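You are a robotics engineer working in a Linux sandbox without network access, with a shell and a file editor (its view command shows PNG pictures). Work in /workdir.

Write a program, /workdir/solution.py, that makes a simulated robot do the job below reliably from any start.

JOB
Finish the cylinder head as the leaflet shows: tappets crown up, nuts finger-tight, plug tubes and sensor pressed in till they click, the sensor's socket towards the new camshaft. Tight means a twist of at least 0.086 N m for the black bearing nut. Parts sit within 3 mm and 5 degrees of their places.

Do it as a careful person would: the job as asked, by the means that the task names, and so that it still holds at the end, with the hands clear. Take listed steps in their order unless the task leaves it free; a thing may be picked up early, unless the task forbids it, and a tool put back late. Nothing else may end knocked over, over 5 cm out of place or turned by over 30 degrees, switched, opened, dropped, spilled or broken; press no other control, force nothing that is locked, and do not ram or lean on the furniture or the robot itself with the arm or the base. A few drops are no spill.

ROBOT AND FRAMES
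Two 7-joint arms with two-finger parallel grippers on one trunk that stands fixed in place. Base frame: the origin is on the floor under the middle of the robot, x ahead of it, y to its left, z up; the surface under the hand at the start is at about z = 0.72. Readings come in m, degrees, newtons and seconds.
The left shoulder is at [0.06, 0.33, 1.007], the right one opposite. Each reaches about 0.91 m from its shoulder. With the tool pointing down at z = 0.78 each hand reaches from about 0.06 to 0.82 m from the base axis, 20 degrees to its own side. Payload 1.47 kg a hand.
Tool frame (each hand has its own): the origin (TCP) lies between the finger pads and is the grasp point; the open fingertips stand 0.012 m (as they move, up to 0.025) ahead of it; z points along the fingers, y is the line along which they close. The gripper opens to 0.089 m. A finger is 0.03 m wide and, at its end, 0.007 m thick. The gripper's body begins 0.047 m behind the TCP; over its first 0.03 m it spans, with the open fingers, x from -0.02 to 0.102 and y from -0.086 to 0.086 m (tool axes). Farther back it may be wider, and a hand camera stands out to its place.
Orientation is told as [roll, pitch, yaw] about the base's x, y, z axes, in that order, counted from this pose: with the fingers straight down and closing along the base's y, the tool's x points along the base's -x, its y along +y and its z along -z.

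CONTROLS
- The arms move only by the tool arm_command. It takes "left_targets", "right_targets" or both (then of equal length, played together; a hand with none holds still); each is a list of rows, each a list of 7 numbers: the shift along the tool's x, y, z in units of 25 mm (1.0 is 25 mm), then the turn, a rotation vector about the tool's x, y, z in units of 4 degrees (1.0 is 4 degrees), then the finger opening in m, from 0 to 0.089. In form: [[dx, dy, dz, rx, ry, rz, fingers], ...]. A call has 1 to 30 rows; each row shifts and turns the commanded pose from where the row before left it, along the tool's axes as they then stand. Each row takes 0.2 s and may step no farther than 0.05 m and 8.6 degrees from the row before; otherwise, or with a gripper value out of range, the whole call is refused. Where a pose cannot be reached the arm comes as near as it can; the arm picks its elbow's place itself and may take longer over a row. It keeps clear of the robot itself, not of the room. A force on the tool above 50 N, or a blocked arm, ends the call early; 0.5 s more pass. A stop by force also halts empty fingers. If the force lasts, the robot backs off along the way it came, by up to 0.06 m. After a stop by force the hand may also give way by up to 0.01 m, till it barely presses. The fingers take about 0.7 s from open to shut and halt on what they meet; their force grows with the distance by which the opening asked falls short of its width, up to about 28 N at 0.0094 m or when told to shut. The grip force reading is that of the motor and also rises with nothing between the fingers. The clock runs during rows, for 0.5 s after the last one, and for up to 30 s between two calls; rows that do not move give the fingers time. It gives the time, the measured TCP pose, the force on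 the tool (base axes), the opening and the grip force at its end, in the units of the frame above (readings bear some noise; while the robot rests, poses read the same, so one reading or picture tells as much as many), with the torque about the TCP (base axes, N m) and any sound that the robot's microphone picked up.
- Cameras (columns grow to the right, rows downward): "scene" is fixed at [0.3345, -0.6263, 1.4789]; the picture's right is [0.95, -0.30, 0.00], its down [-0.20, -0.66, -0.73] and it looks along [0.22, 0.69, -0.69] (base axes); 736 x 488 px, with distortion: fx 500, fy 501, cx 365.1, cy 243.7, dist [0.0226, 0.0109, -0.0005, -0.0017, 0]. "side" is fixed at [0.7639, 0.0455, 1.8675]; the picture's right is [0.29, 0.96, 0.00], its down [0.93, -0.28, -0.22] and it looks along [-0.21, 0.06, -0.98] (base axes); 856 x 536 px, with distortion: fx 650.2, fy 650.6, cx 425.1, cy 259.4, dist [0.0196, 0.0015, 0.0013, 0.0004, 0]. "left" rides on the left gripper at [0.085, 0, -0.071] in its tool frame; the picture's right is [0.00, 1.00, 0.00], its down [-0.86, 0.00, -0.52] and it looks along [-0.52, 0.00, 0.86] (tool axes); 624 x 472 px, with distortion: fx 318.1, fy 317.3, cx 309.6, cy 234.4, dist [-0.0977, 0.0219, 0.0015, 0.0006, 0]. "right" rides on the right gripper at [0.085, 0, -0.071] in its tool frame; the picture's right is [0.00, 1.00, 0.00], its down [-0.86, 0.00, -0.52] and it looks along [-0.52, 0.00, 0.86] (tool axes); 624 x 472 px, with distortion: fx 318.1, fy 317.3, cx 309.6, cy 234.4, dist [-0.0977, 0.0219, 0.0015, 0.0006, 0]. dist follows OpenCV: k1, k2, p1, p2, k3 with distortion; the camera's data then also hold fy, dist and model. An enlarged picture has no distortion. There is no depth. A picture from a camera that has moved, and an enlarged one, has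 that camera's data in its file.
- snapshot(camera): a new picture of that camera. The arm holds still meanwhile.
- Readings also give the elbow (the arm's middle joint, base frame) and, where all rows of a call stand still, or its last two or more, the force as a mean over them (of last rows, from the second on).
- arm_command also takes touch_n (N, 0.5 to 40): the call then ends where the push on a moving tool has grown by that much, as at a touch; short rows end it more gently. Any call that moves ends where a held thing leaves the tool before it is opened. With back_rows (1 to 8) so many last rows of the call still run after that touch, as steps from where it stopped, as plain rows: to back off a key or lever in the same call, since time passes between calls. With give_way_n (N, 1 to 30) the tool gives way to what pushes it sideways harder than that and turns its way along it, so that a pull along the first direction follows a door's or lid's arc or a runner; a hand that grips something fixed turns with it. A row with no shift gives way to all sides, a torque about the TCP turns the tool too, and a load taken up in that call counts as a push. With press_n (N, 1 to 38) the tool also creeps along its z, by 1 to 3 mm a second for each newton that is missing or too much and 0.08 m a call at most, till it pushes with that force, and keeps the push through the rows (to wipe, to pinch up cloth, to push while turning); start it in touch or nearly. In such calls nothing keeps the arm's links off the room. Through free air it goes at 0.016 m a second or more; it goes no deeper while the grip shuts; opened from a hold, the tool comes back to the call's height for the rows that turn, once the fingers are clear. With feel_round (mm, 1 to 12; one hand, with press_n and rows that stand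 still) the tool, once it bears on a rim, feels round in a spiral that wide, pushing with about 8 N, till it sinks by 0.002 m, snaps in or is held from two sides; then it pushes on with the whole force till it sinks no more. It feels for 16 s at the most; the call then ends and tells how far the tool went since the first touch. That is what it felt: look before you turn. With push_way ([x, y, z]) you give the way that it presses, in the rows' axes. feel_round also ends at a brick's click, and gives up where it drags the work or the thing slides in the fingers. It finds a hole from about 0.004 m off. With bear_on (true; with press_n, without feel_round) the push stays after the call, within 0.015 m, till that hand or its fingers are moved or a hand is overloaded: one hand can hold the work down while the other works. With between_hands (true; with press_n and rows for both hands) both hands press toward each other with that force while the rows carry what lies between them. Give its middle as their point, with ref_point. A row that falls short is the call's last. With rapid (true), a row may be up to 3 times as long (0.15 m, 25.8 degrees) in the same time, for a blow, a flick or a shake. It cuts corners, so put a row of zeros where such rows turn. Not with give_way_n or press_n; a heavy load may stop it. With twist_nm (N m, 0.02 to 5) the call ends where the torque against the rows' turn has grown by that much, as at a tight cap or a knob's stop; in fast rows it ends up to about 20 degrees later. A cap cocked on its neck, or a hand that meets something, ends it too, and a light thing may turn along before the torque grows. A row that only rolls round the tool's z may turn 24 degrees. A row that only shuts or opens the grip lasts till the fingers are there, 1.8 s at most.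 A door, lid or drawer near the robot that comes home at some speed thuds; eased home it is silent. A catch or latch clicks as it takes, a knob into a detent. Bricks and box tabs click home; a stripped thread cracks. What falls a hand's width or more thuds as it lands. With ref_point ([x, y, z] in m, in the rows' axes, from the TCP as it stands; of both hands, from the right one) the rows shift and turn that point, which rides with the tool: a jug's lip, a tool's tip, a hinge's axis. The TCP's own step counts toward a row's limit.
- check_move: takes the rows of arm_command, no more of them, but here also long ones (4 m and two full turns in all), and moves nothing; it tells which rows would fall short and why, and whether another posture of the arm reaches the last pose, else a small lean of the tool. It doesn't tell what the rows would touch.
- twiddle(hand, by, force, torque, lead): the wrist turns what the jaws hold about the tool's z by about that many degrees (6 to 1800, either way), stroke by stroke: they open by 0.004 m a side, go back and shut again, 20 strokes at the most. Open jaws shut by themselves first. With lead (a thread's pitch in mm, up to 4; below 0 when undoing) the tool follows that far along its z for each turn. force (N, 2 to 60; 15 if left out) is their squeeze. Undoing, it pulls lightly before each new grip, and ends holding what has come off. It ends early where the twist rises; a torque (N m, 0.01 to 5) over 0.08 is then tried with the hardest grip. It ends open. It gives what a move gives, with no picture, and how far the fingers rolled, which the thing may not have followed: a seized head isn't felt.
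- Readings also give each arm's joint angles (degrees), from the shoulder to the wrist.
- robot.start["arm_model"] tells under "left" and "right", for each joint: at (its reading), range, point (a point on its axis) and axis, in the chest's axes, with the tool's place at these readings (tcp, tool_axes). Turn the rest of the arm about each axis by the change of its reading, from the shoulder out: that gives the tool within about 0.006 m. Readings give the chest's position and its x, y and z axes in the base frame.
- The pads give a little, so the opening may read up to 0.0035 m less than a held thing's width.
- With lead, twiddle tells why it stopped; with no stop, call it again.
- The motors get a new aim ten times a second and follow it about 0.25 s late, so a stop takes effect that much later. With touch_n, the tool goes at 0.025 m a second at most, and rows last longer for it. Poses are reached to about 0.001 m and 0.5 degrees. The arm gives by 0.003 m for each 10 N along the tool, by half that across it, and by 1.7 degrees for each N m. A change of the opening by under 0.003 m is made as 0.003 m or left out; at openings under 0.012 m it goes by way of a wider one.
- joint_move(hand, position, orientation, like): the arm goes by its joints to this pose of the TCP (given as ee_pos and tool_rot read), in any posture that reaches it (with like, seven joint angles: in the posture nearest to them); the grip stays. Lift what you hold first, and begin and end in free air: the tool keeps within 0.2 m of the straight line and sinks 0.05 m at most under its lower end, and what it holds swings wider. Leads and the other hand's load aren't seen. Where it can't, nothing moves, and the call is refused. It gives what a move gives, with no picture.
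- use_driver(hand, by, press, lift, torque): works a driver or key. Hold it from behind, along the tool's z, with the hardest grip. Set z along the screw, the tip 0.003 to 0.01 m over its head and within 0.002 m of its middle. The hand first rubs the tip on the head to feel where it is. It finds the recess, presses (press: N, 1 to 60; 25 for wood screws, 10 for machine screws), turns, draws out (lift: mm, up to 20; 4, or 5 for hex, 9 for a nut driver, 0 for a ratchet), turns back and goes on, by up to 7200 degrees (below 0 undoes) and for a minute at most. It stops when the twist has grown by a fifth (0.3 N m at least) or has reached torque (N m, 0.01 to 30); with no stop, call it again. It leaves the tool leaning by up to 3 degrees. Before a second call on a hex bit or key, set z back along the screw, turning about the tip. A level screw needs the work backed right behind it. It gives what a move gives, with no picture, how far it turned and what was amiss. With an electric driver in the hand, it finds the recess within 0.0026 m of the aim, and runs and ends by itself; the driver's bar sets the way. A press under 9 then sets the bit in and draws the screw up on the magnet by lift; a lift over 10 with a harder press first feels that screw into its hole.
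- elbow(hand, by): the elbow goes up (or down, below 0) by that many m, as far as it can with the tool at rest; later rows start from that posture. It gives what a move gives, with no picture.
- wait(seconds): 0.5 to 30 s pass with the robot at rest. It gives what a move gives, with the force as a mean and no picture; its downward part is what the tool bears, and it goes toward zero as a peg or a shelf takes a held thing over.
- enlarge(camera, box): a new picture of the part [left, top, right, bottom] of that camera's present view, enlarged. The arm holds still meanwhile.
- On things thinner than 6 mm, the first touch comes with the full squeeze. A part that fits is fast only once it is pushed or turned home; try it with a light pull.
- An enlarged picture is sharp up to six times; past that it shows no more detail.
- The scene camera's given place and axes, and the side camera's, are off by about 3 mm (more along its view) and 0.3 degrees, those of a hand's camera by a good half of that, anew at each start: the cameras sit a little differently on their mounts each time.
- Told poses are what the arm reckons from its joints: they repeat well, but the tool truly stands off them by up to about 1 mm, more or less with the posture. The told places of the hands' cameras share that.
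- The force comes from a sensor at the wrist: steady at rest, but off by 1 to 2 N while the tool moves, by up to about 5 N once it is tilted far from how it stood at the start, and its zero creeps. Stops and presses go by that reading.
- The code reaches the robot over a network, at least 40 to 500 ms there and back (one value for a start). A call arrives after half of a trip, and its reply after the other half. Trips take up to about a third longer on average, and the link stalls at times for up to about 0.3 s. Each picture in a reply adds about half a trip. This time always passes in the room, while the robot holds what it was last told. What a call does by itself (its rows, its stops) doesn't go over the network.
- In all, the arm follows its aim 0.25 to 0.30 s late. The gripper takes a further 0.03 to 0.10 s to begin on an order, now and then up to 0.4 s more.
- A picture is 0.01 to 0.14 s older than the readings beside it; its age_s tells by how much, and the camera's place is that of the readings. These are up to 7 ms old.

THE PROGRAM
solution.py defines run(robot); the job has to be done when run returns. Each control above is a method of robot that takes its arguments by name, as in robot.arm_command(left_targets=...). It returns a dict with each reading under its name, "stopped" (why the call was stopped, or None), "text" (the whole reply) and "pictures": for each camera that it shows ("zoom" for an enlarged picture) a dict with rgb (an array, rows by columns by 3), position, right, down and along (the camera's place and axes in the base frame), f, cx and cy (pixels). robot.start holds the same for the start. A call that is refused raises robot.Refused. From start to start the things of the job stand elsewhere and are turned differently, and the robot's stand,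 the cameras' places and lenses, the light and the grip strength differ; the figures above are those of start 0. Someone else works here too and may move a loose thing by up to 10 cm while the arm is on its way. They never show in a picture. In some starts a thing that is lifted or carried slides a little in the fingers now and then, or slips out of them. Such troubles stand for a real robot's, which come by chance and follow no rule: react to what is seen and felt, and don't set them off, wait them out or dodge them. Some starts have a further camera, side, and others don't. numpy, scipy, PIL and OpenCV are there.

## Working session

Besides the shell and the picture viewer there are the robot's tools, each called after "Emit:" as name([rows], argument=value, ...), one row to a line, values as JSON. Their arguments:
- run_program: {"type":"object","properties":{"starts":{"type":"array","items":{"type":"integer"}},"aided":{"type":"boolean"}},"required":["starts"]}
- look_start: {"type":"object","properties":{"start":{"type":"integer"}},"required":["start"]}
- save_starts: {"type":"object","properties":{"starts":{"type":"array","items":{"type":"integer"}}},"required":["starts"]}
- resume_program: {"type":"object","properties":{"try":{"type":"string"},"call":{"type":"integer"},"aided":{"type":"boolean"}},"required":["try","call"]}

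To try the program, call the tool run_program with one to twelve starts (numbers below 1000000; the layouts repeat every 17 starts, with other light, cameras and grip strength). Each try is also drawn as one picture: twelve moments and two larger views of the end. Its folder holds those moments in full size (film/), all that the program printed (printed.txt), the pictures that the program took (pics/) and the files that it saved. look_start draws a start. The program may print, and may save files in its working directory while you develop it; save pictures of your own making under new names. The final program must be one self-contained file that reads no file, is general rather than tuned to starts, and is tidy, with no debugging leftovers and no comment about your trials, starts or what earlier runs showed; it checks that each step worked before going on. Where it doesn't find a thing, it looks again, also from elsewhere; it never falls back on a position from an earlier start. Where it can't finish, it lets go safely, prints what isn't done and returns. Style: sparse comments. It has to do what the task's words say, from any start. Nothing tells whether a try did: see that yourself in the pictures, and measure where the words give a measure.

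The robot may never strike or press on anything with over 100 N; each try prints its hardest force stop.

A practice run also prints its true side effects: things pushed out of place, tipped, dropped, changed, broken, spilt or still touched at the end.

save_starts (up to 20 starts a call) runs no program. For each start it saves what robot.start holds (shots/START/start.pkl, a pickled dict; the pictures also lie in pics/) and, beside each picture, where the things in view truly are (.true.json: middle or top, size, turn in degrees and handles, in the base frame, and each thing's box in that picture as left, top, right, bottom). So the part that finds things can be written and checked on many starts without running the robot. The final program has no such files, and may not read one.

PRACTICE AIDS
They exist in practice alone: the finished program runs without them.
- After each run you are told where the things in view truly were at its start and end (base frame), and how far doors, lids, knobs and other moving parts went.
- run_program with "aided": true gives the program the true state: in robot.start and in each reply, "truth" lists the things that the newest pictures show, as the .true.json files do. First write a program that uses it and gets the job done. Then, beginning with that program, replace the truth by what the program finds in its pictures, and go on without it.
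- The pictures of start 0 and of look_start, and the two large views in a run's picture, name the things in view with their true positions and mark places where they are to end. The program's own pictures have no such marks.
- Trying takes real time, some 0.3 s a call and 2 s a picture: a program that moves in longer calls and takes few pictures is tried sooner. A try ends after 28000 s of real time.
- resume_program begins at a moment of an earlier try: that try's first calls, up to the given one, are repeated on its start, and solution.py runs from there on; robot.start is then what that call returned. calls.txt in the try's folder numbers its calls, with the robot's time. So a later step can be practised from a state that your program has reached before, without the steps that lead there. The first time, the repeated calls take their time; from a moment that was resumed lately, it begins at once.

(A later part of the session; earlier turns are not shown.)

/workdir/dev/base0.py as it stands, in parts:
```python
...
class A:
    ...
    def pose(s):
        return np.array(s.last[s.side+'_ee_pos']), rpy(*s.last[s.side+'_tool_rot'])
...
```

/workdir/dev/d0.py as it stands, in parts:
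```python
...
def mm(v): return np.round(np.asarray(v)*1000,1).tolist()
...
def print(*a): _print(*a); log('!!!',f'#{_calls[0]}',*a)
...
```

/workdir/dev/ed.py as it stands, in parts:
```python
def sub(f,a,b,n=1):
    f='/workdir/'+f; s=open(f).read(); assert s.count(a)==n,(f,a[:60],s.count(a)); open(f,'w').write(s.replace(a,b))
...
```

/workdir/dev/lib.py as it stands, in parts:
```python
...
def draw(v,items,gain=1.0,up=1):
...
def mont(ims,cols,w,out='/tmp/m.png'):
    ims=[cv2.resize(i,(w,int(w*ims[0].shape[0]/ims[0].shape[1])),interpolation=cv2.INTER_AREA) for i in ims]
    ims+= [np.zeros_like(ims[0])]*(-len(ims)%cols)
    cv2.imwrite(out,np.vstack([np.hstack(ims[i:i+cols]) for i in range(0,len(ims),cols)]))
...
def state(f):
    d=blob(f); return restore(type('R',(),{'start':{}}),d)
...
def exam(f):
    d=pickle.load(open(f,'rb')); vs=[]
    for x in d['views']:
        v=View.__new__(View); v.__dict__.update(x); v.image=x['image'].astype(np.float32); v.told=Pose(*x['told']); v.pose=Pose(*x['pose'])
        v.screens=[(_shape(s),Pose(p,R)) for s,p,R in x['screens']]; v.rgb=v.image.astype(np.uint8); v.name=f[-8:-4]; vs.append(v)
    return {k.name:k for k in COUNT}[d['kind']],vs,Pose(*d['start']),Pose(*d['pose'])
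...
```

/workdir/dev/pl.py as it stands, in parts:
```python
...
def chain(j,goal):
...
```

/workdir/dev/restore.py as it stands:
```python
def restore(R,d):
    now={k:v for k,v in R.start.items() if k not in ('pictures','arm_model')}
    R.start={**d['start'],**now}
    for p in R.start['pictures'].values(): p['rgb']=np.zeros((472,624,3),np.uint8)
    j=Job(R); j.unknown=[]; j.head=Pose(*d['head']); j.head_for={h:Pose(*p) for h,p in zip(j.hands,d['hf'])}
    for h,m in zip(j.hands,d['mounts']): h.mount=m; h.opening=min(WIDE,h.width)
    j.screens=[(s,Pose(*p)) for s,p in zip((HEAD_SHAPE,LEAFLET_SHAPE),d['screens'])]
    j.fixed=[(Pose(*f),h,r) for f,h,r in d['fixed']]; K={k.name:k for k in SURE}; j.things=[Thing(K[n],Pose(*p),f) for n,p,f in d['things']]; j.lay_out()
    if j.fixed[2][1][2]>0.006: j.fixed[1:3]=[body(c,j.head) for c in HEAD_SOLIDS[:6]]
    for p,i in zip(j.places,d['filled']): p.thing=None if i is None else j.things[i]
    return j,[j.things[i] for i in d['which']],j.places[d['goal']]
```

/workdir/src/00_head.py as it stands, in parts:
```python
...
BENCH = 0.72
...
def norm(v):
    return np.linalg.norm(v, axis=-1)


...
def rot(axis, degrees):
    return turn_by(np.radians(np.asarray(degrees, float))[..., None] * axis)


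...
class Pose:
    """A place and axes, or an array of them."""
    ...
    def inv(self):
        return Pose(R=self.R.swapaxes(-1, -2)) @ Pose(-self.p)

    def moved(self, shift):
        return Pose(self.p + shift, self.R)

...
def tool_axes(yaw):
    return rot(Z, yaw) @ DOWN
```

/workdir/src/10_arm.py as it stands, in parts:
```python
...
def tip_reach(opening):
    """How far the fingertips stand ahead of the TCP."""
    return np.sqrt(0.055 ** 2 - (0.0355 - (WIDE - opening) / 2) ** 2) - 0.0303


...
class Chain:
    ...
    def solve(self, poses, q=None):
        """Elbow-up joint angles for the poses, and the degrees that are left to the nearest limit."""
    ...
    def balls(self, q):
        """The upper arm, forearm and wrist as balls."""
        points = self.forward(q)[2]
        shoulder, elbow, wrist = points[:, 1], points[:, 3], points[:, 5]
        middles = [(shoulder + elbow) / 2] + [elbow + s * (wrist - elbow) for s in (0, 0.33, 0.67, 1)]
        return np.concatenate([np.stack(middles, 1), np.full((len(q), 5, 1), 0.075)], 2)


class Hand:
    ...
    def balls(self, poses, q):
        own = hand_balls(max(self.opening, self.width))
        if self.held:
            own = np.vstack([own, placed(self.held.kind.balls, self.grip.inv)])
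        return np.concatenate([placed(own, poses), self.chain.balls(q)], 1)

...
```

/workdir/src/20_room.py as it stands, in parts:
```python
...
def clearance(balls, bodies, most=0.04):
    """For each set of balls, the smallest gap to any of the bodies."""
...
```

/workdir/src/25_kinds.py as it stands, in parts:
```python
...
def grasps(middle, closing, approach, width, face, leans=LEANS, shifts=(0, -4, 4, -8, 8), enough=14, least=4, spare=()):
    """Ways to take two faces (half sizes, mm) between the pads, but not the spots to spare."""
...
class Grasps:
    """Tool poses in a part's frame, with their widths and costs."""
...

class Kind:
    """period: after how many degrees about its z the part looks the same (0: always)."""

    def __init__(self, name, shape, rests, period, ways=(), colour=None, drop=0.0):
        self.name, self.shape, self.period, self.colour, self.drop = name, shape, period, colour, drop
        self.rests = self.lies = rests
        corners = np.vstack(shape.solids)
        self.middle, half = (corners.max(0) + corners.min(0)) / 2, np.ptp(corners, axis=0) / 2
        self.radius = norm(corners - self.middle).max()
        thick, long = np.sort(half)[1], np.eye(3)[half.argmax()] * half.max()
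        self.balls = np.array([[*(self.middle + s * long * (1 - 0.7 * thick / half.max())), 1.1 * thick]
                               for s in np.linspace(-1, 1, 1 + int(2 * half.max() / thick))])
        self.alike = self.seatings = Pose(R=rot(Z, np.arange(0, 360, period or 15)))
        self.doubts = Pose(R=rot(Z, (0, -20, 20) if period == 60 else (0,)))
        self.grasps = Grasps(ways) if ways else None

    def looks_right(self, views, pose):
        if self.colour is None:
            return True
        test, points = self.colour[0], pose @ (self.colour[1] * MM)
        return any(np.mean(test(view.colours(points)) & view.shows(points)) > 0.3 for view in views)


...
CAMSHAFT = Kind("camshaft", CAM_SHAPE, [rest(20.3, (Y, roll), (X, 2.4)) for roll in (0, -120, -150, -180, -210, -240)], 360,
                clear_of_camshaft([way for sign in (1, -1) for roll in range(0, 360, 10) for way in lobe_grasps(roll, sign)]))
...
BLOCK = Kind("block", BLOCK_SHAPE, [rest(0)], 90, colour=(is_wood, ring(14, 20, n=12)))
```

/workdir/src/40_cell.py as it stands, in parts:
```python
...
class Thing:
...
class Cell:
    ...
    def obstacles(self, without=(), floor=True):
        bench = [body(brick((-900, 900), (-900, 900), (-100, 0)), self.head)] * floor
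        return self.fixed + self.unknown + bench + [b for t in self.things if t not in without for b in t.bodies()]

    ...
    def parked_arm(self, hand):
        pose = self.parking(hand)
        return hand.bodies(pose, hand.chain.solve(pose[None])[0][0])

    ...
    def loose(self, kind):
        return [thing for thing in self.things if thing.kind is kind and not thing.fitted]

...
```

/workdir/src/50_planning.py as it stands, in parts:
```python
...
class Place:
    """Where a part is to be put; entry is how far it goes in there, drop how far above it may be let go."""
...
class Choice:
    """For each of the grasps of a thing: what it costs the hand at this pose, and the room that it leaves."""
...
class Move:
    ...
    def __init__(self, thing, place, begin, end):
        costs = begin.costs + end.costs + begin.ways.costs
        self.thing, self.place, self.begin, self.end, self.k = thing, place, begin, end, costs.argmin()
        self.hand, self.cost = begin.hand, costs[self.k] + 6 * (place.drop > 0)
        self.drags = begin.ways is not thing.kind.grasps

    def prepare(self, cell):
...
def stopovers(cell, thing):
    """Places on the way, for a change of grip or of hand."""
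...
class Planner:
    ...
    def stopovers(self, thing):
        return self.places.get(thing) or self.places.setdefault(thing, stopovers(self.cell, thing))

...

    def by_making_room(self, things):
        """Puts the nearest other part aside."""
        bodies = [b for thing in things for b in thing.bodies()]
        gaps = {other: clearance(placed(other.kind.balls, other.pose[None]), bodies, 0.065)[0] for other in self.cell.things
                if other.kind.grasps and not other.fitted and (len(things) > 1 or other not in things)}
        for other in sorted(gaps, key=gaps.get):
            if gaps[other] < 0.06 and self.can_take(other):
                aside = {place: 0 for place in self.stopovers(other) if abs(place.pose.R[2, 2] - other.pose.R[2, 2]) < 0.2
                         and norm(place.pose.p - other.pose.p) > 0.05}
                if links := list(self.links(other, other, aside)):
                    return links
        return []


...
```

```bash
cd /workdir; cat src/40_cell.py dev/pl.py
```

```text
# ---------------------------------------------------------------- the workplace

HEAD_SOLIDS = ([brick((-110.5, 89.5), (-150, 150), (0, DECK - 0.5)), brick((-105, 89.5), (-171, 171), (0, 5))]
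               + [post(6.5, 5, 10.5, x, y, 12) for x in (-95, 79) for y in (-161, 161)]
               + [brick(INLET + vec(*xs), (y - 8, y + 8), (DECK, top))
                  for y in SADDLES for xs, top in (((-30, -12), 95), ((-12, 12), 83), ((12, 30), 95))]
               + [brick((24, 84), (y - 8, y + 8), (DECK, 116)) for y in SADDLES]
               + [post(4, 95, 128.6, *at, 12) for at in STUDS] + [post(8, 116, 127, *at, 12) for at in EXHAUST_STUDS])
EXHAUST_CAM = [lying(post(*size, 54, 95, 16)) for size in ((12, -140, 160), (27, 157, 166), *[(20, y - 6, y + 6) for _, y in BORES])]
HEAD_SHAPE = Shape(HEAD_SOLIDS + EXHAUST_CAM, DECK_SHAPE.rims + [(ring(14.8, DECK, *at), Z) for at in BORES], 100)
LEAFLET_SLOPE = 59.7
LEAFLET_SHAPE = Shape([brick((-2, 305), (-213, 213), (-12, 2))], spacing=500)
NEAR_EDGE, FAR_EDGE, SIDE_EDGE = -0.265, 0.435, 0.65
ALL_YAWS = np.arange(0, 360, 20)
COUNT = {CAMSHAFT: 1, SENSOR: 1, BLOCK: 1, TUBE: 3, TAPPET: 6, CAP: 3, NUT: 6}
SURE = {CAMSHAFT: 0.28, SENSOR: 0.33, BLOCK: 0.42, TUBE: 0.33, TAPPET: 0.45, CAP: 0.42, NUT: 0.4}


class Thing:
    def __init__(self, kind, pose, fitted=False):
        self.kind, self.pose, self.fitted = kind, pose, fitted

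    @property
    def middle(self):
        return self.pose @ self.kind.middle

    def overlaps(self, bodies, share=0.3):
        return clearance(placed(self.kind.balls * [1, 1, 1, share], self.pose)[None], bodies)[0] < 0

    def bodies(self):
        return [(roller if self.kind is CAMSHAFT else body)(corners / MM, self.pose) for corners in self.kind.shape.solids]


class Cell:
    """What is known about the bench, and the ways of looking at it."""

    def __init__(self, robot):
        self.robot = robot
        self.left, self.right = self.hands = Hand(robot, "left"), Hand(robot, "right")
        self.head = Pose([0.6, 0, BENCH])
        self.head_for = {}
        self.things, self.screens, self.mistaken = [], [], {}
        self.doubt, self.dice = 0, np.random.default_rng(0)
        self.fixed = [body(brick((-200, 170), (-500, 500), (0, 730)))]
        self.unknown = [body(brick((250, 1200), (-900, 900), (600, 900))), body(brick((750, 1200), (-900, 900), (600, 1020)))]

    def obstacles(self, without=(), floor=True):
        bench = [body(brick((-900, 900), (-900, 900), (-100, 0)), self.head)] * floor
        return self.fixed + self.unknown + bench + [b for t in self.things if t not in without for b in t.bodies()]

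    def parking(self, hand):
        middle = self.head_for.get(self.right, Pose([0, -0.1, 0])).p[1]
        return Pose([0.33, max(0.36, middle + 0.45), 1.13] if hand is self.left else [0.27, -0.56, 1.13], tool_axes(180))

    def other(self, hand):
        return self.right if hand is self.left else self.left

    def parked_arm(self, hand):
        pose = self.parking(hand)
        return hand.bodies(pose, hand.chain.solve(pose[None])[0][0])

    def travel(self, hand, goal):
        if norm(hand.aim.p - goal.p) < 0.0005 and angle_between(hand.aim.R, goal.R) < 0.2:
            return True
        other = self.other(hand)
        route = plan_route(hand, goal, self.obstacles([hand.held]) + other.bodies(other.pose, other.q),
                           self.head.p[0] + NEAR_EDGE)
        if route:
            rise, legs, fall = route
            done = hand.follow(rise) and all(map(hand.cross, legs)) and hand.follow(fall)
            if not done or norm(hand.pose.p - goal.p) > 0.01:
                raise Trouble(f"the {hand.side} arm was stopped on its way ({hand.stopped})")
        return bool(route)

    def go(self, hand, pose):
        """Takes the hand to the pose, after the other one has made room."""
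        other = self.other(hand)
        if not self.travel(other, self.parking(other)):
            raise Trouble(f"no clear way for the {other.side} arm")
        if not (self.travel(hand, pose) or self.travel(hand, self.parking(hand)) and self.travel(hand, pose)):
            raise Trouble(f"no clear way for the {hand.side} arm")

    def vantage(self, hand, target, offset, yaws=ALL_YAWS):
        """The tool pose for a look at the target from as near the offset as the arm can, and its cost."""
        pulls, turns = [a.ravel() for a in np.meshgrid(np.arange(0, 0.4, 0.02), yaws)]
        eyes = target + offset + pulls[:, None] * unit((hand.chain.shoulder - target) * [1, 1, 0])
        R = aligning(tool_axes(turns) @ SIGHT, unit(target - eyes)) @ tool_axes(turns)
        poses = Pose(eyes - R @ LENS.p, R)
        q, slack = hand.chain.solve(poses)
        room = clearance(hand.balls(poses, q), self.obstacles([hand.held]) + self.parked_arm(self.other(hand)))
        hidden = HEAD_SHAPE.hides(self.head.inv @ eyes, self.head.inv @ (target + 0.001 * Z)) if self.screens else 0
        costs = 20 * pulls + 0.1 * np.abs(q[:, 6] - hand.q[6]) + 5 * hidden + 100 * ((slack < 4) | (room < 0.03))
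        return poses[costs.argmin()], costs.min()

    def nearest_hands(self, target):
        return sorted(self.hands, key=lambda hand: norm(hand.chain.shoulder - target) + 0.1 * norm(hand.pose.p - target))

    def look(self, target, offset, points, hands=None, yaws=ALL_YAWS):
        """A list with one picture of the points, or with none if no camera gets there."""
        for hand, turns in itertools.product(hands or self.nearest_hands(target), (yaws, ALL_YAWS)):
            pose, cost = self.vantage(hand, target, offset, turns)
            if cost < 50:
                try:
                    self.go(hand, pose)
                    return [enlarged(hand, points, self.screens)]
                except Trouble as trouble:
                    print(f"Looking from elsewhere: {trouble}.")
        return []

    def find_head(self):
        for hand in (self.right, self.left):
            hand.swing(self.parking(hand))
        for x, y in ((0.57, 0), (0.6, 0.2), (0.6, -0.2), (0.45, 0)):
            target = vec(x, y, DECK_LEVEL)
            views = self.look(target, 0.46 * Z, around(target, 0.26), self.hands[::1 if y > 0 else -1])
            poses = search(views, DECK_SHAPE, rest(0), np.arange(-30, 31, 1.5), target - 0.3, target + 0.3,
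                           DECK_LEVEL + 0.002, 1.5 * MM, most=5)
            fits = [refine(views, DECK_SHAPE, pose) for pose in poses]
            self.head, quality = max(fits, key=lambda fit: fit[1], default=(self.head, 0))
            if quality > 0.6:
                break
        else:
            raise Trouble("the cylinder head was not found")
        self.unknown = [body(brick((-270, 440), (-650, 650), (0, 66)), self.head),
                        body(brick((160, 440), (-650, 650), (0, 160)), self.head),
                        body(brick((240, 440), (-650, 650), (0, 290)), self.head)]
        for hand in (self.right, self.left):
            self.calibrate(hand)
        self.head = self.head_for[self.right].towards(self.head_for[self.left], 0.5)
        self.head.p[2] = BENCH
        walls = [brick((-900, 900), (SIDE_EDGE / MM, 900), (0, 1500)), brick((FAR_EDGE / MM, 900), (-900, 900), (0, 1500))]
        self.fixed += [body(corners, self.head) for corners in HEAD_SOLIDS + walls]
        self.fixed += [roller(corners, self.head) for corners in EXHAUST_CAM]
        self.screens.append((HEAD_SHAPE, self.head))

    def calibrate(self, hand):
        """Finds how the camera sits on the hand, from views of the deck from all sides."""
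        target, views = self.head @ vec(-0.002, 0.04, DECK * MM), []
        corners = self.head @ (np.array([(x, y, DECK) for x in (-42, 38) for y in (-97, 142)]) * MM)
        for yaw, height in ((270, 0.24), (180, 0.33), (90, 0.24), (180, 0.22), (30, 0.27), (330, 0.27)):
            if self.vantage(hand, target, height * Z, yaw + vec(0, -15, 15))[1] < 50:
                views += self.look(target, height * Z, corners, [hand], yaw + vec(0, -15, 15))
        for view in views:
            view.screens.append((HEAD_SHAPE, self.head))
        mount, place = freedoms((1.5,) * 3, (0.2,) * 3), freedoms((3, 3, 0.3), (0, 0, 0.5))

        def model(x, view):
            return self.head.varied(x[6:] @ place), view.told @ Pose().varied(x[:6] @ mount)
        x, quality = adjust(views, DECK_SHAPE, model, 10, 0.003)
        if quality < 0.5:
            raise Trouble(f"the {hand.side} camera does not show the deck clearly")
        hand.mount, self.head_for[hand] = x[:6] @ mount, self.head.varied(x[6:] @ place)

    def find_furniture(self, views, low, high):
        """The leaflet and the wooden rests."""
        plan = Plan(views, low, high, BENCH, 2 * MM)
        warmth = [np.where(seen, (image[..., 0] + 5) / (image[..., 2] + 5), np.nan) for image, seen in plan.layers]
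        usual = [np.nanmedian(w[(plan.grid[..., 0] < self.head.p[0] + 0.15)]) if np.isfinite(w).any() else 1 for w in warmth]
        paper = np.any([w > 1.2 * min(np.nanmedian(usual), 0.85) for w in warmth], axis=0).astype(np.float32)
        paper *= plan.grid[..., 0] > self.head.p[0] + 0.105
        inside = np.array([(x, y, 0) for x in (3, 9, 20) for y in range(-205, 206, 10)]) * MM
        outside = np.array([(-x, y, 0) for x in (3, 9) for y in range(-205, 206, 20)]
                           + [(5, s * y, 0) for s in (-1, 1) for y in range(216, 250, 3)]) * MM
        yaws = np.arange(-30, 31)
        scores = (plan.gather(itertools.repeat(paper), inside @ rot(Z, yaw).T)
                  - plan.gather(itertools.repeat(paper), outside @ rot(Z, yaw).T) for yaw in yaws)
        for at, k in plan.peaks(scores, 0.45, 0.1)[:1]:
            board = Pose(at, rot(Z, yaws[k]) @ rot(Y, -LEAFLET_SLOPE))
            self.fixed += [body(LEAFLET_SHAPE.solids[0] / MM, board),
                           body(brick((0, 170), (-213, 213), (0, 15)), Pose(at, rot(Z, yaws[k])))]
            self.screens.append((LEAFLET_SHAPE, board))
            self.unknown = []
        for view in views:
            view.screens += self.screens[1:]
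        plan = Plan(views, low, high, BENCH + 0.012, 2 * MM)
        wood = cv2.morphologyEx(plan.where(is_wood), cv2.MORPH_OPEN, np.ones((2, 2)))
        count, labels = cv2.connectedComponents(cv2.dilate(wood, np.ones((19, 19))).astype(np.uint8))
        for label in range(1, count):
            points = plan.grid[(labels == label) & (wood > 0)][:, :2].astype(np.float32)
            (x, y), sides, yaw = cv2.minAreaRect(points)
            if 0.1 < max(sides) < 0.3 and 0.03 < min(sides) < 0.1:
                frame = Pose([x, y, BENCH], rot(Z, yaw + 90 * (sides[0] > sides[1])))
                w, n = min(sides) / 2 / MM + 1, max(sides) / 2 / MM + 1
                self.fixed += [body(brick((-w, w), *sizes), frame) for sizes in
                               (((-n, n), (0, 12)), ((-n, 24 - n), (0, 34)), ((n - 24, n), (0, 34)))]

    def loose(self, kind):
        return [thing for thing in self.things if thing.kind is kind and not thing.fitted]

    def missing(self, kind):
        return COUNT[kind] - sum(thing.kind is kind for thing in self.things)

    def confirm(self, views):
        """Forgets the loose things that the pictures should show and do not."""
        for thing in [thing for thing in self.things if not thing.fitted and thing.pose.p[2] < BENCH + 0.068]:
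            corners = around(thing.middle, 0.6 * thing.kind.radius)
            clear = [view for view in views if view.shows(corners).all()
                     and Edges(view, thing.kind.shape, thing.pose, MM).share > 0.7]
            if clear and max(refine([view], thing.kind.shape, thing.pose)[1] for view in clear) < 0.55 * SURE[thing.kind]:
                self.things.remove(thing)

    def is_free(self, thing):
        """Whether a loose part can be there at all."""
        at = self.head.inv @ thing.middle
        taken = [b for other in self.things if other is not thing for b in other.bodies()]
        taken += self.fixed * (thing.kind is not CAMSHAFT)
        return at[0] > NEAR_EDGE - 0.005 and abs(at[1]) < SIDE_EDGE and at[2] > 0.002 and not thing.overlaps(taken)

    def close_views(self, thing, hands=None):
        """Pictures of a part from above and from two sides."""
        at, far = thing.middle, 0.21 + 0.9 * thing.kind.radius
        corners, hands = around(at, thing.kind.radius + 0.015), hands or self.nearest_hands(at)
        views = self.look(at, far * Z, corners, hands)
        offsets = rot(Z, heading(thing.pose.R[:, 2]) + np.arange(0, 360, 30)) @ rot(Y, 40) @ (far * Z)
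        costs = np.array([self.vantage(hands[0], at, offset)[1] for offset in offsets])
        costs += 1.5 * np.abs(np.sin(np.radians(np.arange(0, 360, 30))))
        for _ in range(2):
            best = offsets[costs.argmin()]
            views += self.look(at, best, corners, hands)
            costs += 20 * np.maximum(0, 0.3 + unit(offsets[:, :2]) @ unit(best[:2]))
        for view in views:
            view.screens = view.screens[:1] + self.screens_for(thing)
        return views

    def examine(self, thing):
        """Makes out how a part lies. False if it is not there."""
        kind, views, at = thing.kind, self.close_views(thing), thing.middle
        size, starts = kind.radius + 0.015, [thing.pose]
        for lie in kind.lies:
            lie = lie.moved(DECK * MM * Z * (at[2] > DECK_LEVEL))
            starts += [pose for _, pose in spot(views[:1], kind, lie, at - size, at + size, 2)]
        fits = [refine(views, kind.shape, pose, free, 0.004) + (free is TUMBLE,)
                for start in starts for pose in start @ kind.doubts for free in (SLIDE, TUMBLE)]
        if kind is CAMSHAFT:
            best = max(fits, key=lambda fit: fit[1])[0]
            fits += [refine(views, kind.shape, best @ Pose(R=rot(Y, roll)), TUMBLE, 0.004) + (True,) for roll in range(0, 360, 20)]
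        fits = [(quality - 0.04 * tilted, pose) for pose, quality, tilted in fits if kind.looks_right(views, pose)]
        quality, thing.pose = max(fits, key=lambda fit: fit[0], default=(0, thing.pose))
        if kind is TAPPET:
            thing.pose = right_way_round(views, thing.pose)
        return quality > SURE[kind]

    def recognise(self, views, low, high, closely=True):
        """Looks for the missing things in the pictures, kind by kind: as they usually lie, or closely and in every way."""
        self.confirm(views)
        for view in views:
            view.screens += [(thing.kind.shape, thing.pose) for thing in self.things]
        for kind in filter(self.missing, COUNT):
            lies = kind.lies[:None if closely else 1 + (kind in (SENSOR, CAMSHAFT))]
            fits = [fit for lie in lies for fit in spot(views, kind, lie, low, high)]
            deck = np.maximum(low, self.head.p - [0.13, 0.16, 0]), np.minimum(high, self.head.p + [0.11, 0.16, 0])
            if closely and np.all((deck[1] - deck[0])[:2] > 2 * kind.radius):
                fits += [fit for lie in kind.rests for fit in spot(views, kind, lie.moved(DECK * MM * Z), *deck, 12)]
            larger = [b for other in self.things for b in other.bodies()] + self.fixed * (kind is NUT and not closely)
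            fits = [(quality - 0.17 * Thing(kind, pose).overlaps(larger, 1.1), Thing(kind, pose)) for quality, pose in fits]
            doubted = self.mistaken.setdefault(kind, [])
            most = len(doubted) + 3
            for quality, thing in sorted(fits, key=lambda fit: -fit[0]):
                if self.missing(kind) and quality > SURE[kind] * (0.85 if closely else 1) and self.is_free(thing) \
                        and len(doubted) < most and all(norm(thing.middle - at) > 0.008 for at in doubted):
                    at = thing.middle
                    if not closely and kind is not CAMSHAFT or self.examine(thing) and self.is_free(thing):
                        self.things.append(thing)
                        for view in views:
                            view.screens.append((kind.shape, thing.pose))
                    else:
                        doubted.append(at)

    def survey(self, offset=0.0):
        """Looks over the whole bench."""
        views, first = [], not self.things
        for x, y in ((-0.12, 0.37), (0.17, 0.37), (0.17, 0), (0.17, -0.37), (-0.12, -0.37), (-0.12, 0)):
            target = self.head @ vec(x - offset, y + offset, 0.01)
            corners = target + np.array([(a, b, 0) for a in (-0.16, 0.16) for b in (-0.21, 0.21)])
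            views += self.look(target, 0.49 * Z, corners, yaws=vec(180, 170, 190, 0, 10, 350))
        low, high = self.head.p + [NEAR_EDGE - 0.015, -0.6, 0], self.head.p + [0.36, 0.6, 0]
        if first:
            self.find_furniture(views, low, high)
        self.recognise(views, low, high, closely=not first)

    def take_stock(self):
        for offset in (0.0, 0.06, -0.05):
            if any(map(self.missing, COUNT)):
                self.survey(offset)

    def rescan(self, point, radius):
        """Looks afresh round a point."""
        target = vec(*point[:2], BENCH + 0.01)
        if np.all(np.abs(self.head.inv @ target)[:2] < [0.115, 0.15]):
            target[2] = DECK_LEVEL + 0.01
        views = self.look(target, min(0.2 + radius, 0.45) * Z, around(target, radius))
        self.recognise(views, target - radius, target + radius)

    def find_again(self, thing):
        """Looks for a thing round its last known place, then farther and farther away."""
        self.things, self.mistaken = [other for other in self.things if other is not thing], {}
        for radius in (0.05, 0.14):
            if self.missing(thing.kind):
                self.rescan(thing.middle, radius + thing.kind.radius)
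        if self.missing(thing.kind):
            self.survey()

    def screens_for(self, *without):
        return self.screens + [(t.kind.shape, t.pose) for t in self.things if t not in without]
# pl.py state [goal index] : plans the whole chain offline
from lib import *
def chain(j,goal):
    last=None
    for _ in range(7):
        t=time.time()
        m=plan_move(j,sorted(j.loose(goal.kind),key=lambda t:t is not last),goal)
        if m is None: print('  FAIL',f'{time.time()-t:.0f}s'); return
        a,b=m.thing.pose@m.pick_turn@m.grasp,m.place.pose@m.place_turn@m.grasp; L=lambda p:round(np.degrees(np.arccos(-p.R[2,2])))
        print(f'  {m.thing.kind.name} {m.hand.side[0]} c{m.cost:.1f} w{m.width*1000:.0f} lean {L(a)}>{L(b)} room {m.begin.rooms[m.k]*1000:.0f}/{m.end.rooms[m.k]*1000:.0f}',(m.thing.middle*1000).round()[:2],'GOAL' if m.place is goal else f'{(m.place.pose.p*1000).round()} z{m.place.pose.R[2,2]:.1f} drop{m.place.drop} drag{int(m.drags)}',f'{time.time()-t:.0f}s')
        m.thing.pose=m.place.pose@m.place_turn; last=m.thing
        if m.place is goal: m.thing.fitted=True; goal.thing=m.thing; return
if __name__=='__main__':
    j,th,goal=state(sys.argv[1])
    for i in sys.argv[2:] or [j.places.index(goal)]: chain(j,j.places[int(i)])
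```

```bash
cd /workdir/dev; cat lib.py | head -70; cat > a.py <<'EOF'
from pl import *
j,th,goal=state(sorted(glob.glob('../runs/027_start26/state00*'))[0])
k,vs,a,p=exam(sorted(glob.glob('../runs/027_start26/exam*'))[1]); t=Thing(k,p); j.things.append(t)
print((j.head.inv@p.p*1000).round(1), p.R.round(2), j.head.p)
for o in j.things:
    if norm(o.middle-t.middle)<0.1: print(o.kind.name,(j.head.inv@o.middle*1000).round())
ims=[draw(v,[(k.shape,p)]) for v in vs] if 'draw' in globals() else None
mont(ims)
EOF
rm -f /tmp/m.png; python3 a.py
```

```text
import glob, json, sys, time, pickle, numpy as np, cv2
_src=''.join(open(f).read() for f in sorted(glob.glob('/workdir/src/*.py')))
exec(compile(_src,'solution.py','exec'))
np.set_printoptions(precision=2,suppress=True,linewidth=170)
def load(f,mount=np.zeros(6)):
    j=json.load(open(f[:-4]+'.json')); j['rgb']=cv2.imread(f)[...,::-1].copy(); v=View(j,mount); v.name=f.split('/')[-1][:-4]; v.rgb=j['rgb']; return v
def draw(v,items,gain=1.0,up=1):
    im=np.ascontiguousarray(np.clip(255*(v.rgb[...,::-1]/255.)**(1/gain),0,255).astype(np.uint8))
    if up!=1: im=cv2.resize(im,None,fx=up,fy=up,interpolation=cv2.INTER_CUBIC)
    for it in items:
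        sh,pose=it[:2]; P,_=sh.outline(pose,v.pose.p,v.screens)
        for u in (v.project(pose@P)+0.5)*up-0.5:
            if np.all(np.abs(u)<5000): cv2.circle(im,tuple(np.round(u*16).astype(int).tolist()),9,(0,255,0),-1,cv2.LINE_AA,4)
        if len(it)>2: cv2.putText(im,it[2],tuple((np.clip(v.project(pose.p),-999,2000)*up+[12,0]).astype(int).tolist()),0,0.45,(0,255,255),1)
    cv2.putText(im,v.name,(2,12),0,0.45,(255,255,0),1)
    return im
def mont(ims,cols,w,out='/tmp/m.png'):
    ims=[cv2.resize(i,(w,int(w*ims[0].shape[0]/ims[0].shape[1])),interpolation=cv2.INTER_AREA) for i in ims]
    ims+= [np.zeros_like(ims[0])]*(-len(ims)%cols)
    cv2.imwrite(out,np.vstack([np.hstack(ims[i:i+cols]) for i in range(0,len(ims),cols)]))
def centre(vs,z):
    v=vs[0]; r=v.pose.R@np.r_[((v.size-1)/2-v.centre)/v.focal,1]; return v.pose.p+r*(z-v.pose.p[2])/r[2]

def mm(v): return np.round(np.asarray(v)*1000,1).tolist()
def dg(R): return np.round(np.degrees(rotvec(R)),1).tolist()
log=print
def blob(f):
    import os
    d=pickle.load(open(f,'rb')); d['start']['pictures']={}
    for side in ('left','right'):
        j=json.load(open(os.path.dirname(f)+f'/pics/000_{side}.json')) if 'lens' not in d else d['lens'][side]
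        d['start']['pictures'][side]=j
    return d
exec(open('/workdir/dev/restore.py').read())
def state(f):
    d=blob(f); return restore(type('R',(),{'start':{}}),d)
def loadv(j,f,width=WIDE):
    v=load(f); tool=v.told@LENS.inv
    best=min(j.hands,key=lambda h:norm(h.chain.shoulder-v.told.p)); v=load(f,best.mount); v.screens=[(finger_shape(width),tool)]+j.screens; return v
def pics(R):
    calls=[int(l.split()[0]) for l in open(R+'/calls.txt') if 'enlarge' in l]
    fs=sorted(glob.glob(R+'/pics/*zoom.png'),key=lambda f:int(f.split('/')[-1].split('_')[0]))
    return dict(zip(calls[-len(fs):],fs))
def exam(f):
    d=pickle.load(open(f,'rb')); vs=[]
    for x in d['views']:
        v=View.__new__(View); v.__dict__.update(x); v.image=x['image'].astype(np.float32); v.told=Pose(*x['told']); v.pose=Pose(*x['pose'])
        v.screens=[(_shape(s),Pose(p,R)) for s,p,R in x['screens']]; v.rgb=v.image.astype(np.uint8); v.name=f[-8:-4]; vs.append(v)
    return {k.name:k for k in COUNT}[d['kind']],vs,Pose(*d['start']),Pose(*d['pose'])
def _shape(s):
    return HEAD_SHAPE if len(s)==len(HEAD_SHAPE.solids) else Shape(s,spacing=100)
[  96.7 -163.    15.9] [[-0.9  -0.29  0.32]
 [-0.32 -0.05 -0.95]
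 [ 0.29 -0.96 -0.05]] [0.56 0.05 0.72]
nut [  23. -217.    6.]
nut [  91. -231.    6.]
sensor [ 103. -162.   14.]Traceback (most recent call last):
  File "/workdir/dev/a.py", line 8, in <module>
    mont(ims)
    ~~~~^^^^^
TypeError: mont() missing 2 required positional arguments: 'cols' and 'w'
```

```bash
cd /workdir/dev; sed -i 's/^mont(ims)/mont(ims,3,420)/' a.py; rm -f /tmp/m.png; python3 a.py >/dev/null; grep -n "SENSOR_SHAPE" -A3 ../src/05_shapes.py | head; grep -n "def hand_balls" -B12 -A22 ../src/10_arm.py
```

```text
108:SENSOR_SHAPE = Shape([brick((-11.9, 11.9), (-10.9, 10.9), (0, 15.3), 2.4, 3), brick((-26.4, -10), (-6.9, 6.9), (3.1, 12.8), 1.3, 3),
109-                      turned((5.1, -13.6), (6.5, -12.1), (6.5, 1)), post(6.7, -8.2, -6.6)], spacing=0.8)
110-CAM_SHAPE = Shape([lying(post(*size, n=32)) for size in ((11, -139, 160), (24, 158, 165), (14.4, 69.3, 72), (14.4, 92, 94.7),
111-                                                          *[(11.8, y - 9, y + 9) for y in SADDLES])]
5-PALM = MM * np.array([(x, y, -56, 11) for x in (-13, 13) for y in (-40, -20, 0, 20, 40)]
6-                     + [(0, s * y, z, r) for s in (-1, 1) for y, z, r in ((26, -80, 29), (20, -110, 34), (12, -145, 40))]
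7-                     + [(x, y, z, 6) for y in (-11, 0, 11) for x, z in ((-40, -87), (-51, -87), (-51, -100), (-51, -114))]
8-                     + [(x, y, z, 8) for y in (-6, 6) for x, z in ((100, -85), (94, -75), (84, -81), (90, -91))]
9-                     + [(50, 0, -113, 10), (67, 0, -102, 10), (0, 0, -185, 55), (0, 0, -250, 55)])
10-
11-
12-def tip_reach(opening):
13-    """How far the fingertips stand ahead of the TCP."""
14-    return np.sqrt(0.055 ** 2 - (0.0355 - (WIDE - opening) / 2) ** 2) - 0.0303
15-
16-
17:def hand_balls(opening, closing_to=None):
18-    """The gripper, camera and wrist as balls (x, y, z, radius) in the tool frame; the tips' corners come first."""
19-    h, t = opening / 2, tip_reach(closing_to or opening)
20-    balls = [(x, s * (h + y), t, 0) for x in (-0.015, 0.015) for y in (0, 0.007) for s in (-1, 1)]
21-    for s in (-1, 1):
22-        finger = [(x, 3.5, z, 3.5) for z in (3.5, 11, 19, 27, 35) for x in (-11.5, -6, 0, 6, 11.5)]
23-        finger += [(x, y, z, r) for x in (-4, 4) for y, z, r in
24-                   ((9, 13, 5), (9, 21, 5), (9, 29, 5), (9, 37, 5), (11, 45, 7), (21, 53, 7), (32, 61, 7), (44, 70, 8))]
25-        balls += [(x * MM, s * (h + y * MM), t - z * MM, r * MM) for x, y, z, r in finger]
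26-    return np.vstack([balls, PALM])
27-
28-
29-def placed(balls, poses):
30-    middles = poses @ balls[:, :3]
31-    return np.concatenate([middles, np.broadcast_to(balls[:, 3:], (*middles.shape[:-1], 1))], -1)
32-
33-
34-def finger_shape(opening):
35-    h, t = opening / 2 / MM, tip_reach(opening) / MM
36-    return Shape([np.array([(x, s * (h + y), t - z) for x in (-15.5, 15.5) for y, z in ((0, -0.5), (8, -0.5), (0, 70), (45, 70))])
37-                  for s in (-1, 1)], spacing=50)
38-
39-
```

View /tmp/m.png

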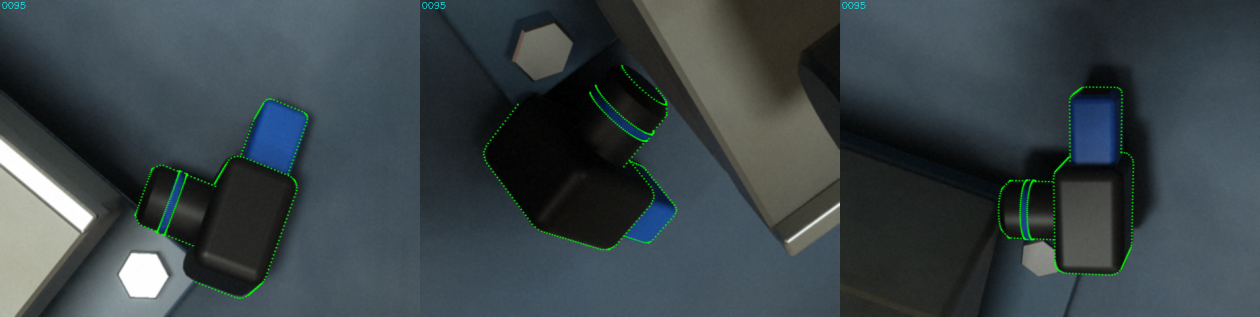

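```bash
cd /workdir/dev; cat > a.py <<'EOF'
from pl import *
j,th,goal=state(sorted(glob.glob('../runs/027_start26/state00*'))[0])
k,vs,a,p=exam(sorted(glob.glob('../runs/027_start26/exam*'))[1]); t=Thing(k,p); j.things.append(t)
for h in j.hands:
    c=Choice(j,h,t,t.pose,k.grasps)
    ok=np.isfinite(c.costs); print(h.side,ok.sum(), {round(w*1000):(int(ok[k.grasps.widths==w].sum()), round(c.rooms[k.grasps.widths==w].max()*1000,1)) for w in np.unique(k.grasps.widths)})
    for i in np.argsort(c.costs+k.grasps.costs)[:4]:
        tool=t.pose@c.turns[i]@k.grasps.poses[i]; print(' ',round(c.costs[i],1),round(k.grasps.costs[i],1),k.grasps.widths[i],tool.R[:,2],mm(c.rooms[i]))
print([ (b.pose.p.round(3)) for b in j.loose(BLOCK)])
chain(j,j.places[6])
EOF
python3 a.py
```

```text
left 0 {22: (0, np.float64(0.0)), 29: (0, np.float64(0.0)), 38: (0, np.float64(8.0))}
  inf 0.7 0.022 [-0.43  0.9   0.08] 0.0
  inf 0.6 0.022 [-0.43  0.9   0.08] 0.0
  inf 0.6 0.022 [-0.43  0.9   0.08] 0.0
  inf 0.5 0.022 [-0.43  0.9   0.08] 0.0
right 0 {22: (0, np.float64(0.0)), 29: (0, np.float64(0.0)), 38: (0, np.float64(8.0))}
  inf 0.7 0.022 [-0.43  0.9   0.08] 0.0
  inf 0.6 0.022 [-0.43  0.9   0.08] 0.0
  inf 0.6 0.022 [-0.43  0.9   0.08] 0.0
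  inf 0.5 0.022 [-0.43  0.9   0.08] 0.0
[array([ 0.62, -0.22,  0.72])]
  nut r c0.7 w13 lean 0>0 room 8/8 [ 656. -182.] [ 420. -171.  720.] z1.0 drop0 drag0 6s
  FAIL 0s
```

```bash
cd /workdir/dev; cat > a.py <<'EOF'
from pl import *
j,th,goal=state(sorted(glob.glob('../runs/027_start26/state00*'))[0])
k,vs,a,p=exam(sorted(glob.glob('../runs/027_start26/exam*'))[1]); t=Thing(k,p); j.things.append(t)
h=j.right
c=Choice(j,h,t,t.pose,k.grasps)
bodies=j.obstacles([t],floor=False)+j.parked_arm(j.left)
for i in np.flatnonzero(c.rooms>0.002)[::12]:
    tool=t.pose@k.grasps.poses[i]; q,s=h.chain.solve(tool[None]); s2=h.chain.solve(tool[None].moved(0.08*Z),q)[1]
    print(tool.R[:,2],tool.R[:,0],mm(c.rooms[i]),s,s2,np.degrees(q[0,6]).round(),mm(clearance(h.chain.balls(q),bodies)),mm(tool.p))
EOF
python3 a.py; grep -n "class Chain" -A62 ../src/10_arm.py
```

```text
[-0.43  0.63 -0.64] [ 0.02 -0.71 -0.71] 8.0 [-99.] [-99.] 82.0 [40.0] [681.9, -130.2, 756.3]
[-0.36  0.19 -0.91] [ 0.24 -0.93 -0.29] 3.3 [-99.] [-99.] 85.0 [40.0] [677.1, -116.1, 757.2]
[-0.33  0.06 -0.94] [ 0.28 -0.95 -0.16] 2.8 [-99.] [-99.] 87.0 [40.0] [675.3, -112.7, 755.1]
[-0.29 -0.05 -0.96] [ 0.32 -0.95 -0.05] 8.0 [-99.] [-99.] 88.0 [40.0] [678.8, -121.4, 756.4]
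[-0.25 -0.17 -0.95] [ 0.35 -0.93  0.07] 2.1 [-99.] [-99.] 91.0 [40.0] [674.8, -111.3, 755.2]
[-0.2  -0.3  -0.93] [ 0.39 -0.9   0.2 ] 5.3 [-99.] [-99.] 93.0 [40.0] [676.6, -115.6, 756.3]
[-0.25 -0.17 -0.95] [-0.35  0.93 -0.07] 2.1 [-99.] [-99.] -89.0 [40.0] [674.8, -111.3, 755.2]
[-0.29 -0.05 -0.96] [-0.32  0.95  0.05] 7.2 [-99.] [-99.] -92.0 [40.0] [677.9, -121.6, 753.5]
[-0.33  0.06 -0.94] [-0.28  0.95  0.16] 8.0 [-99.] [-99.] -93.0 [40.0] [678.0, -120.4, 755.3]
[-0.36  0.19 -0.91] [-0.24  0.93  0.29] 8.0 [-99.] [-99.] -95.0 [40.0] [680.1, -124.1, 757.6]
[-0.43  0.63 -0.64] [-0.02  0.71  0.71] 8.0 [-99.] [-99.] -98.0 [40.0] [681.9, -130.2, 756.3]
40:class Chain:
41-    """Kinematics of one arm, for many poses at once."""
42-
43-    def __init__(self, start, side):
44-        model = start["arm_model"][side]
45-        chest = Pose(start["chest position"], np.array(start["chest axes"]).T)
46-        self.at, self.range = np.radians(model["at"]), np.radians(model["range"])
47-        self.points = chest @ model["point"]
48-        self.axes = unit(np.array(model["axis"]) @ chest.R.T)
49-        self.tool = chest @ Pose(model["tcp"], np.array(model["tool_axes"]).T)
50-        self.shoulder = self.points[0]
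51-        self.sign = np.sign(self.axes[0, 2])
52-        self.cross = np.array([np.cross(np.eye(3), a) for a in self.axes])
53-
54-    def forward(self, q):
55-        R, t = np.tile(np.eye(3), (len(q), 1, 1)), np.zeros((len(q), 3))
56-        points, axes = [], []
57-        for point, axis, K, a in zip(self.points, self.axes, self.cross, (q - self.at).T[:, :, None, None]):
58-            points.append(R @ point + t)
59-            axes.append(R @ axis)
60-            R = R @ (np.eye(3) + np.sin(a) * K + (1 - np.cos(a)) * (K @ K))
61-            t = points[-1] - R @ point
62-        return R @ self.tool.p + t, R @ self.tool.R, np.stack(points, 1), np.stack(axes, 1)
63-
64-    def solve(self, poses, q=None):
65-        """Elbow-up joint angles for the poses, and the degrees that are left to the nearest limit."""
66-        p, R = poses.p, poses.R
67-        if q is None:
68-            bearing = np.arctan2(p[:, 1] - self.shoulder[1], p[:, 0] - self.shoulder[0])
69-            roll = bearing - np.arctan2(-R[:, 0, 1], R[:, 1, 1]) + np.pi
70-            q = np.tile([0, 0.2, 0, 1.8, 0, 1.2, 0], (len(p), 1))
71-            q[:, 0], q[:, 6] = self.sign * bearing, self.sign * roll
72-        free = [0, 1, 3, 4, 5, 6]
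73-        q = np.array(q, float)
74-        q[:, 2] = 0
75-        for _ in range(18):
76-            tip, axes_now, points, axes = self.forward(q)
77-            miss = np.c_[p - tip, 0.3 * rotvec(R @ axes_now.transpose(0, 2, 1))]
78-            J = np.concatenate([np.cross(axes, tip[:, None] - points), 0.3 * axes], 2)[:, free]
79-            step = np.linalg.solve(J @ J.transpose(0, 2, 1) + 2e-4 * np.eye(6), J @ miss[..., None])[..., 0]
80-            q[:, free] += step * np.minimum(1, 0.5 / (np.abs(step).max(1, keepdims=True) + 1e-9))
81-            q[:, 3] = np.maximum(q[:, 3], 0.45)
82-        q[:, 6] = (q[:, 6] + np.pi) % (2 * np.pi) - np.pi
83-        off_base = (norm((points[:, 5] - self.shoulder)[:, :2]) - 0.15) / 0.003
84-        return q, np.where(norm(miss) < 1e-3, np.minimum(self.slack(q), off_base), -99.0)
85-
86-    def slack(self, q):
87-        limits = np.degrees(np.minimum(q - self.range[:, 0], self.range[:, 1] - q).min(1))
88-        stretched, flat_wrist = np.degrees(q[:, 3]) - 32, np.degrees(q[:, 5]) - 6
89-        return np.minimum.reduce([limits - 6, stretched, flat_wrist, 125 - np.abs(np.degrees(q[:, 4]))])
90-
91-    def balls(self, q):
92-        """The upper arm, forearm and wrist as balls."""
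93-        points = self.forward(q)[2]
94-        shoulder, elbow, wrist = points[:, 1], points[:, 3], points[:, 5]
95-        middles = [(shoulder + elbow) / 2] + [elbow + s * (wrist - elbow) for s in (0, 0.33, 0.67, 1)]
96-        return np.concatenate([np.stack(middles, 1), np.full((len(q), 5, 1), 0.075)], 2)
97-
98-
99-class Hand:
100-    def __init__(self, robot, side):
101-        self.robot, self.side = robot, side
102-        self.chain = Chain(robot.start, side)
```

```bash
cd /workdir/dev; cat ed.py; cat > /tmp/e.py <<'EOF'
from ed import *
sub(K,'''class Kind:
    """period''','''def pinches(kind, pose):
    """Plain grips from above across a part that lies at this pose, however askew."""
    rows = []
    for yaw, lean in itertools.product(range(0, 360, 10), (0, -15, 15, -30, 30)):
        axes = pose.R.T @ tool_axes(yaw) @ rot(Y, lean)
        corners = np.vstack(kind.shape.solids) @ axes
        one, other = [corners[across > across.max() - 0.002].mean(0) for across in (corners[:, 1], -corners[:, 1])]
        width = 0.002 * np.ceil(np.ptp(corners[:, 1]) / 0.002)
        skew = norm((one - other)[::2]) / width
        rows += [(axes @ ((one + other) / 2 + [shift, 0, depth - tip_reach(width)]), axes, width,
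                  20 * skew + 100 * abs(shift) - 400 * depth + 0.05 * abs(lean))
                 for shift in (0, -0.008, 0.008) for depth in (0.002, 0.005, 0.008) if skew < 0.5 and width < 0.08]
    return Grasps(rows)


class Kind:
    """period''')
sub(P,'''        self.drags = begin.ways is not thing.kind.grasps
''','''        self.makeshift = begin.ways is not thing.kind.grasps
        self.drags = self.makeshift and thing.kind is CAMSHAFT
''')
sub(P,'''    def by_making_room(self''','''    def by_pinching(self, things):
        """Carries a part that no proper grasp fits out into the open."""
        if "pinches" not in self.choices:
            self.choices["pinches"] = []
            for thing in [thing for thing in things[:2] if thing.kind is not CAMSHAFT]:
                ways, lowest = pinches(thing.kind, thing.pose), (thing.pose @ np.vstack(thing.kind.shape.solids))[:, 2].min()
                spots = np.unique([place.pose.p[:2].round(1) * 0 + place.pose.p[:2] for place in self.stopovers(thing)], axis=0)
                places = [Place(thing.kind, Pose([*spot, thing.pose.p[2] - lowest + BENCH], thing.pose.R)) for spot in spots]
        return []

    def by_making_room(self''')
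EOF
echo; sed -n 99,211p ../src/10_arm.py
```

```text
def sub(f,a,b,n=1):
    f='/workdir/'+f; s=open(f).read(); assert s.count(a)==n,(f,a[:60],s.count(a)); open(f,'w').write(s.replace(a,b))
def cut(f,a,b,new):
    f='/workdir/'+f; s=open(f).read(); i=s.index(a); k=s.index(b,i) if b else len(s); open(f,'w').write(s[:i]+new+s[k:])
H,S,A,RM,K,V,SE,C,P,J,D=['src/'+n+'.py' for n in '00_head 05_shapes 10_arm 20_room 25_kinds 30_view 35_search 40_cell 50_planning 60_job'.split()]+['dev/d0.py']

class Hand:
    def __init__(self, robot, side):
        self.robot, self.side = robot, side
        self.chain = Chain(robot.start, side)
        self.mount, self.lens = np.zeros(6), View(robot.start["pictures"][side])
        self.drift = np.zeros(3)  # from the last picture's frame to the arm's own reckoning
        self.opening = WIDE
        self.held = self.grip = None
        self.held_width, self.clicks = 0.0, 0
        self.read(robot.start)
        self.aim = self.pose

    def read(self, reply):
        def get(name):
            return reply[f"{self.side}_{name}"]
        turn = Rotation.from_euler("xyz", get("tool_rot"), degrees=True).as_matrix()
        self.pose = Pose(get("ee_pos"), turn @ DOWN)
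        self.q = np.radians(get("joint angles"))
        self.force, self.moment = np.array(get("ft_force")), np.array(get("moment"))
        self.width = get("gripper_width")
        self.stopped = reply["stopped"]
        self.clicks += any(sound in str(reply.get("heard")) for sound in ("snap", "click"))
        if self.held and ("left the tool" in str(self.stopped) or self.width < self.held_width - 0.007):
            lost, self.held, self.aim = self.held, None, self.pose
            lost.pose = self.pose @ self.grip.inv
            raise Trouble(f"a {lost.kind.name} slipped out of the fingers")

    def follow(self, poses, **options):
        """Plays the poses, one a row. False if the call was stopped."""
        for first in range(0, len(poses), 30):
            rows, begin = [], self.aim
            for pose in poses[first:first + 30]:
                step = self.aim.inv @ pose
                rows.append([*(step.p / 0.025).tolist(), *(np.degrees(rotvec(step.R)) / 4).tolist(),
                             float(self.opening)])
                self.aim = pose
            self.read(self.robot.arm_command(**{f"{self.side}_targets": rows}, **options))
            if self.stopped or options.keys() & {"press_n", "give_way_n"}:
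                way = self.aim.p - begin.p
                if "touch_n" in options and norm(way) > 1e-4 and angle_between(begin.R, self.aim.R) < 1:
                    self.aim = begin.towards(self.aim, (self.pose.p - begin.p) @ way / (way @ way))
                if norm(self.aim.p - self.pose.p) > 0.002 or "touch_n" not in options:
                    self.aim = self.pose
            if self.stopped:
                return False
        return True

    def line(self, goal, step=0.02, **options):
        return self.follow(between(self.aim, goal, step) or [goal], **options)

    def shift(self, by, step=0.02, **options):
        return self.line(self.aim.moved(by), step, **options)

    def settle(self, goal, within=0.0003):
        """Corrects the aim until the measured pose is the goal."""
        for gain in (1, 0.8, 0.7, 0.6, 0.5):
            miss, turn = goal.p - self.pose.p, rotvec(goal.R @ self.pose.R.T)
            if norm(miss) > 0.012:
                raise Trouble(f"the {self.side} arm does not get there")
            if norm(miss[:2]) < within and abs(miss[2]) < 2 * within and norm(turn) < 0.007:
                return
            self.line(self.aim.varied(gain * np.r_[miss, turn]))

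    def fingers(self, opening):
        self.opening = opening
        self.follow([self.aim])

    def rest(self, rows=3, **options):
        return self.follow([self.aim] * rows, **options)

    def lift(self, height):
        """Draws straight up, giving way to whatever the fingers rub on."""
        top = self.pose.p[2] + height
        if not (self.shift(0.024 * Z, 0.003, give_way_n=4) and self.shift((top - self.aim.p[2]) * Z, 0.008)):
            raise Trouble(f"the {self.side} hand did not come free")

    def feel(self, force, width):
        """Feels round for the way in, pressing straight down."""
        self.rest(2, press_n=force, feel_round=width, push_way=(-self.pose.R[2]).tolist())

    def twiddle(self, **options):
        self.read(self.robot.twiddle(hand=self.side, **options))
        self.aim, self.opening = self.pose, self.width

    def swing(self, pose, q=None):
        """Goes by the joints into the elbow-up posture. False if the call was stopped."""
        angles = Rotation.from_matrix(pose.R @ DOWN).as_euler("xyz", degrees=True)
        like = np.degrees(self.chain.solve(pose[None])[0][0] if q is None else q)
        self.read(self.robot.joint_move(hand=self.side, position=pose.p.tolist(), orientation=angles.tolist(),
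                                        like=like.tolist()))
        self.aim = self.pose if self.stopped else pose
        return not self.stopped

    def cross(self, postures):
        """Goes through the postures by a joint move, or by rows where that is refused."""
        path = Pose(*self.chain.forward(postures)[:2])
        try:
            return self.swing(path[-1], postures[-1])
        except self.robot.Refused:
            stations = [self.aim, *path]
            return self.follow([pose for a, b in zip(stations, stations[1:]) for pose in between(a, b, 0.04)])

    def balls(self, poses, q):
        own = hand_balls(max(self.opening, self.width))
        if self.held:
            own = np.vstack([own, placed(self.held.kind.balls, self.grip.inv)])
        return np.concatenate([placed(own, poses), self.chain.balls(q)], 1)

    def bodies(self, pose, q):
        """This arm and its foot, as the other arm has to keep clear of them."""
        balls = np.vstack([self.chain.balls(q[None])[0], [[*pose @ (-0.1 * Z), 0.1]]])
        foot = body(post(110, -300, 90), Pose(self.chain.shoulder))
        return [(Pose(ball[:3]), np.full(3, ball[3]), ball[3]) for ball in balls] + [foot]
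```

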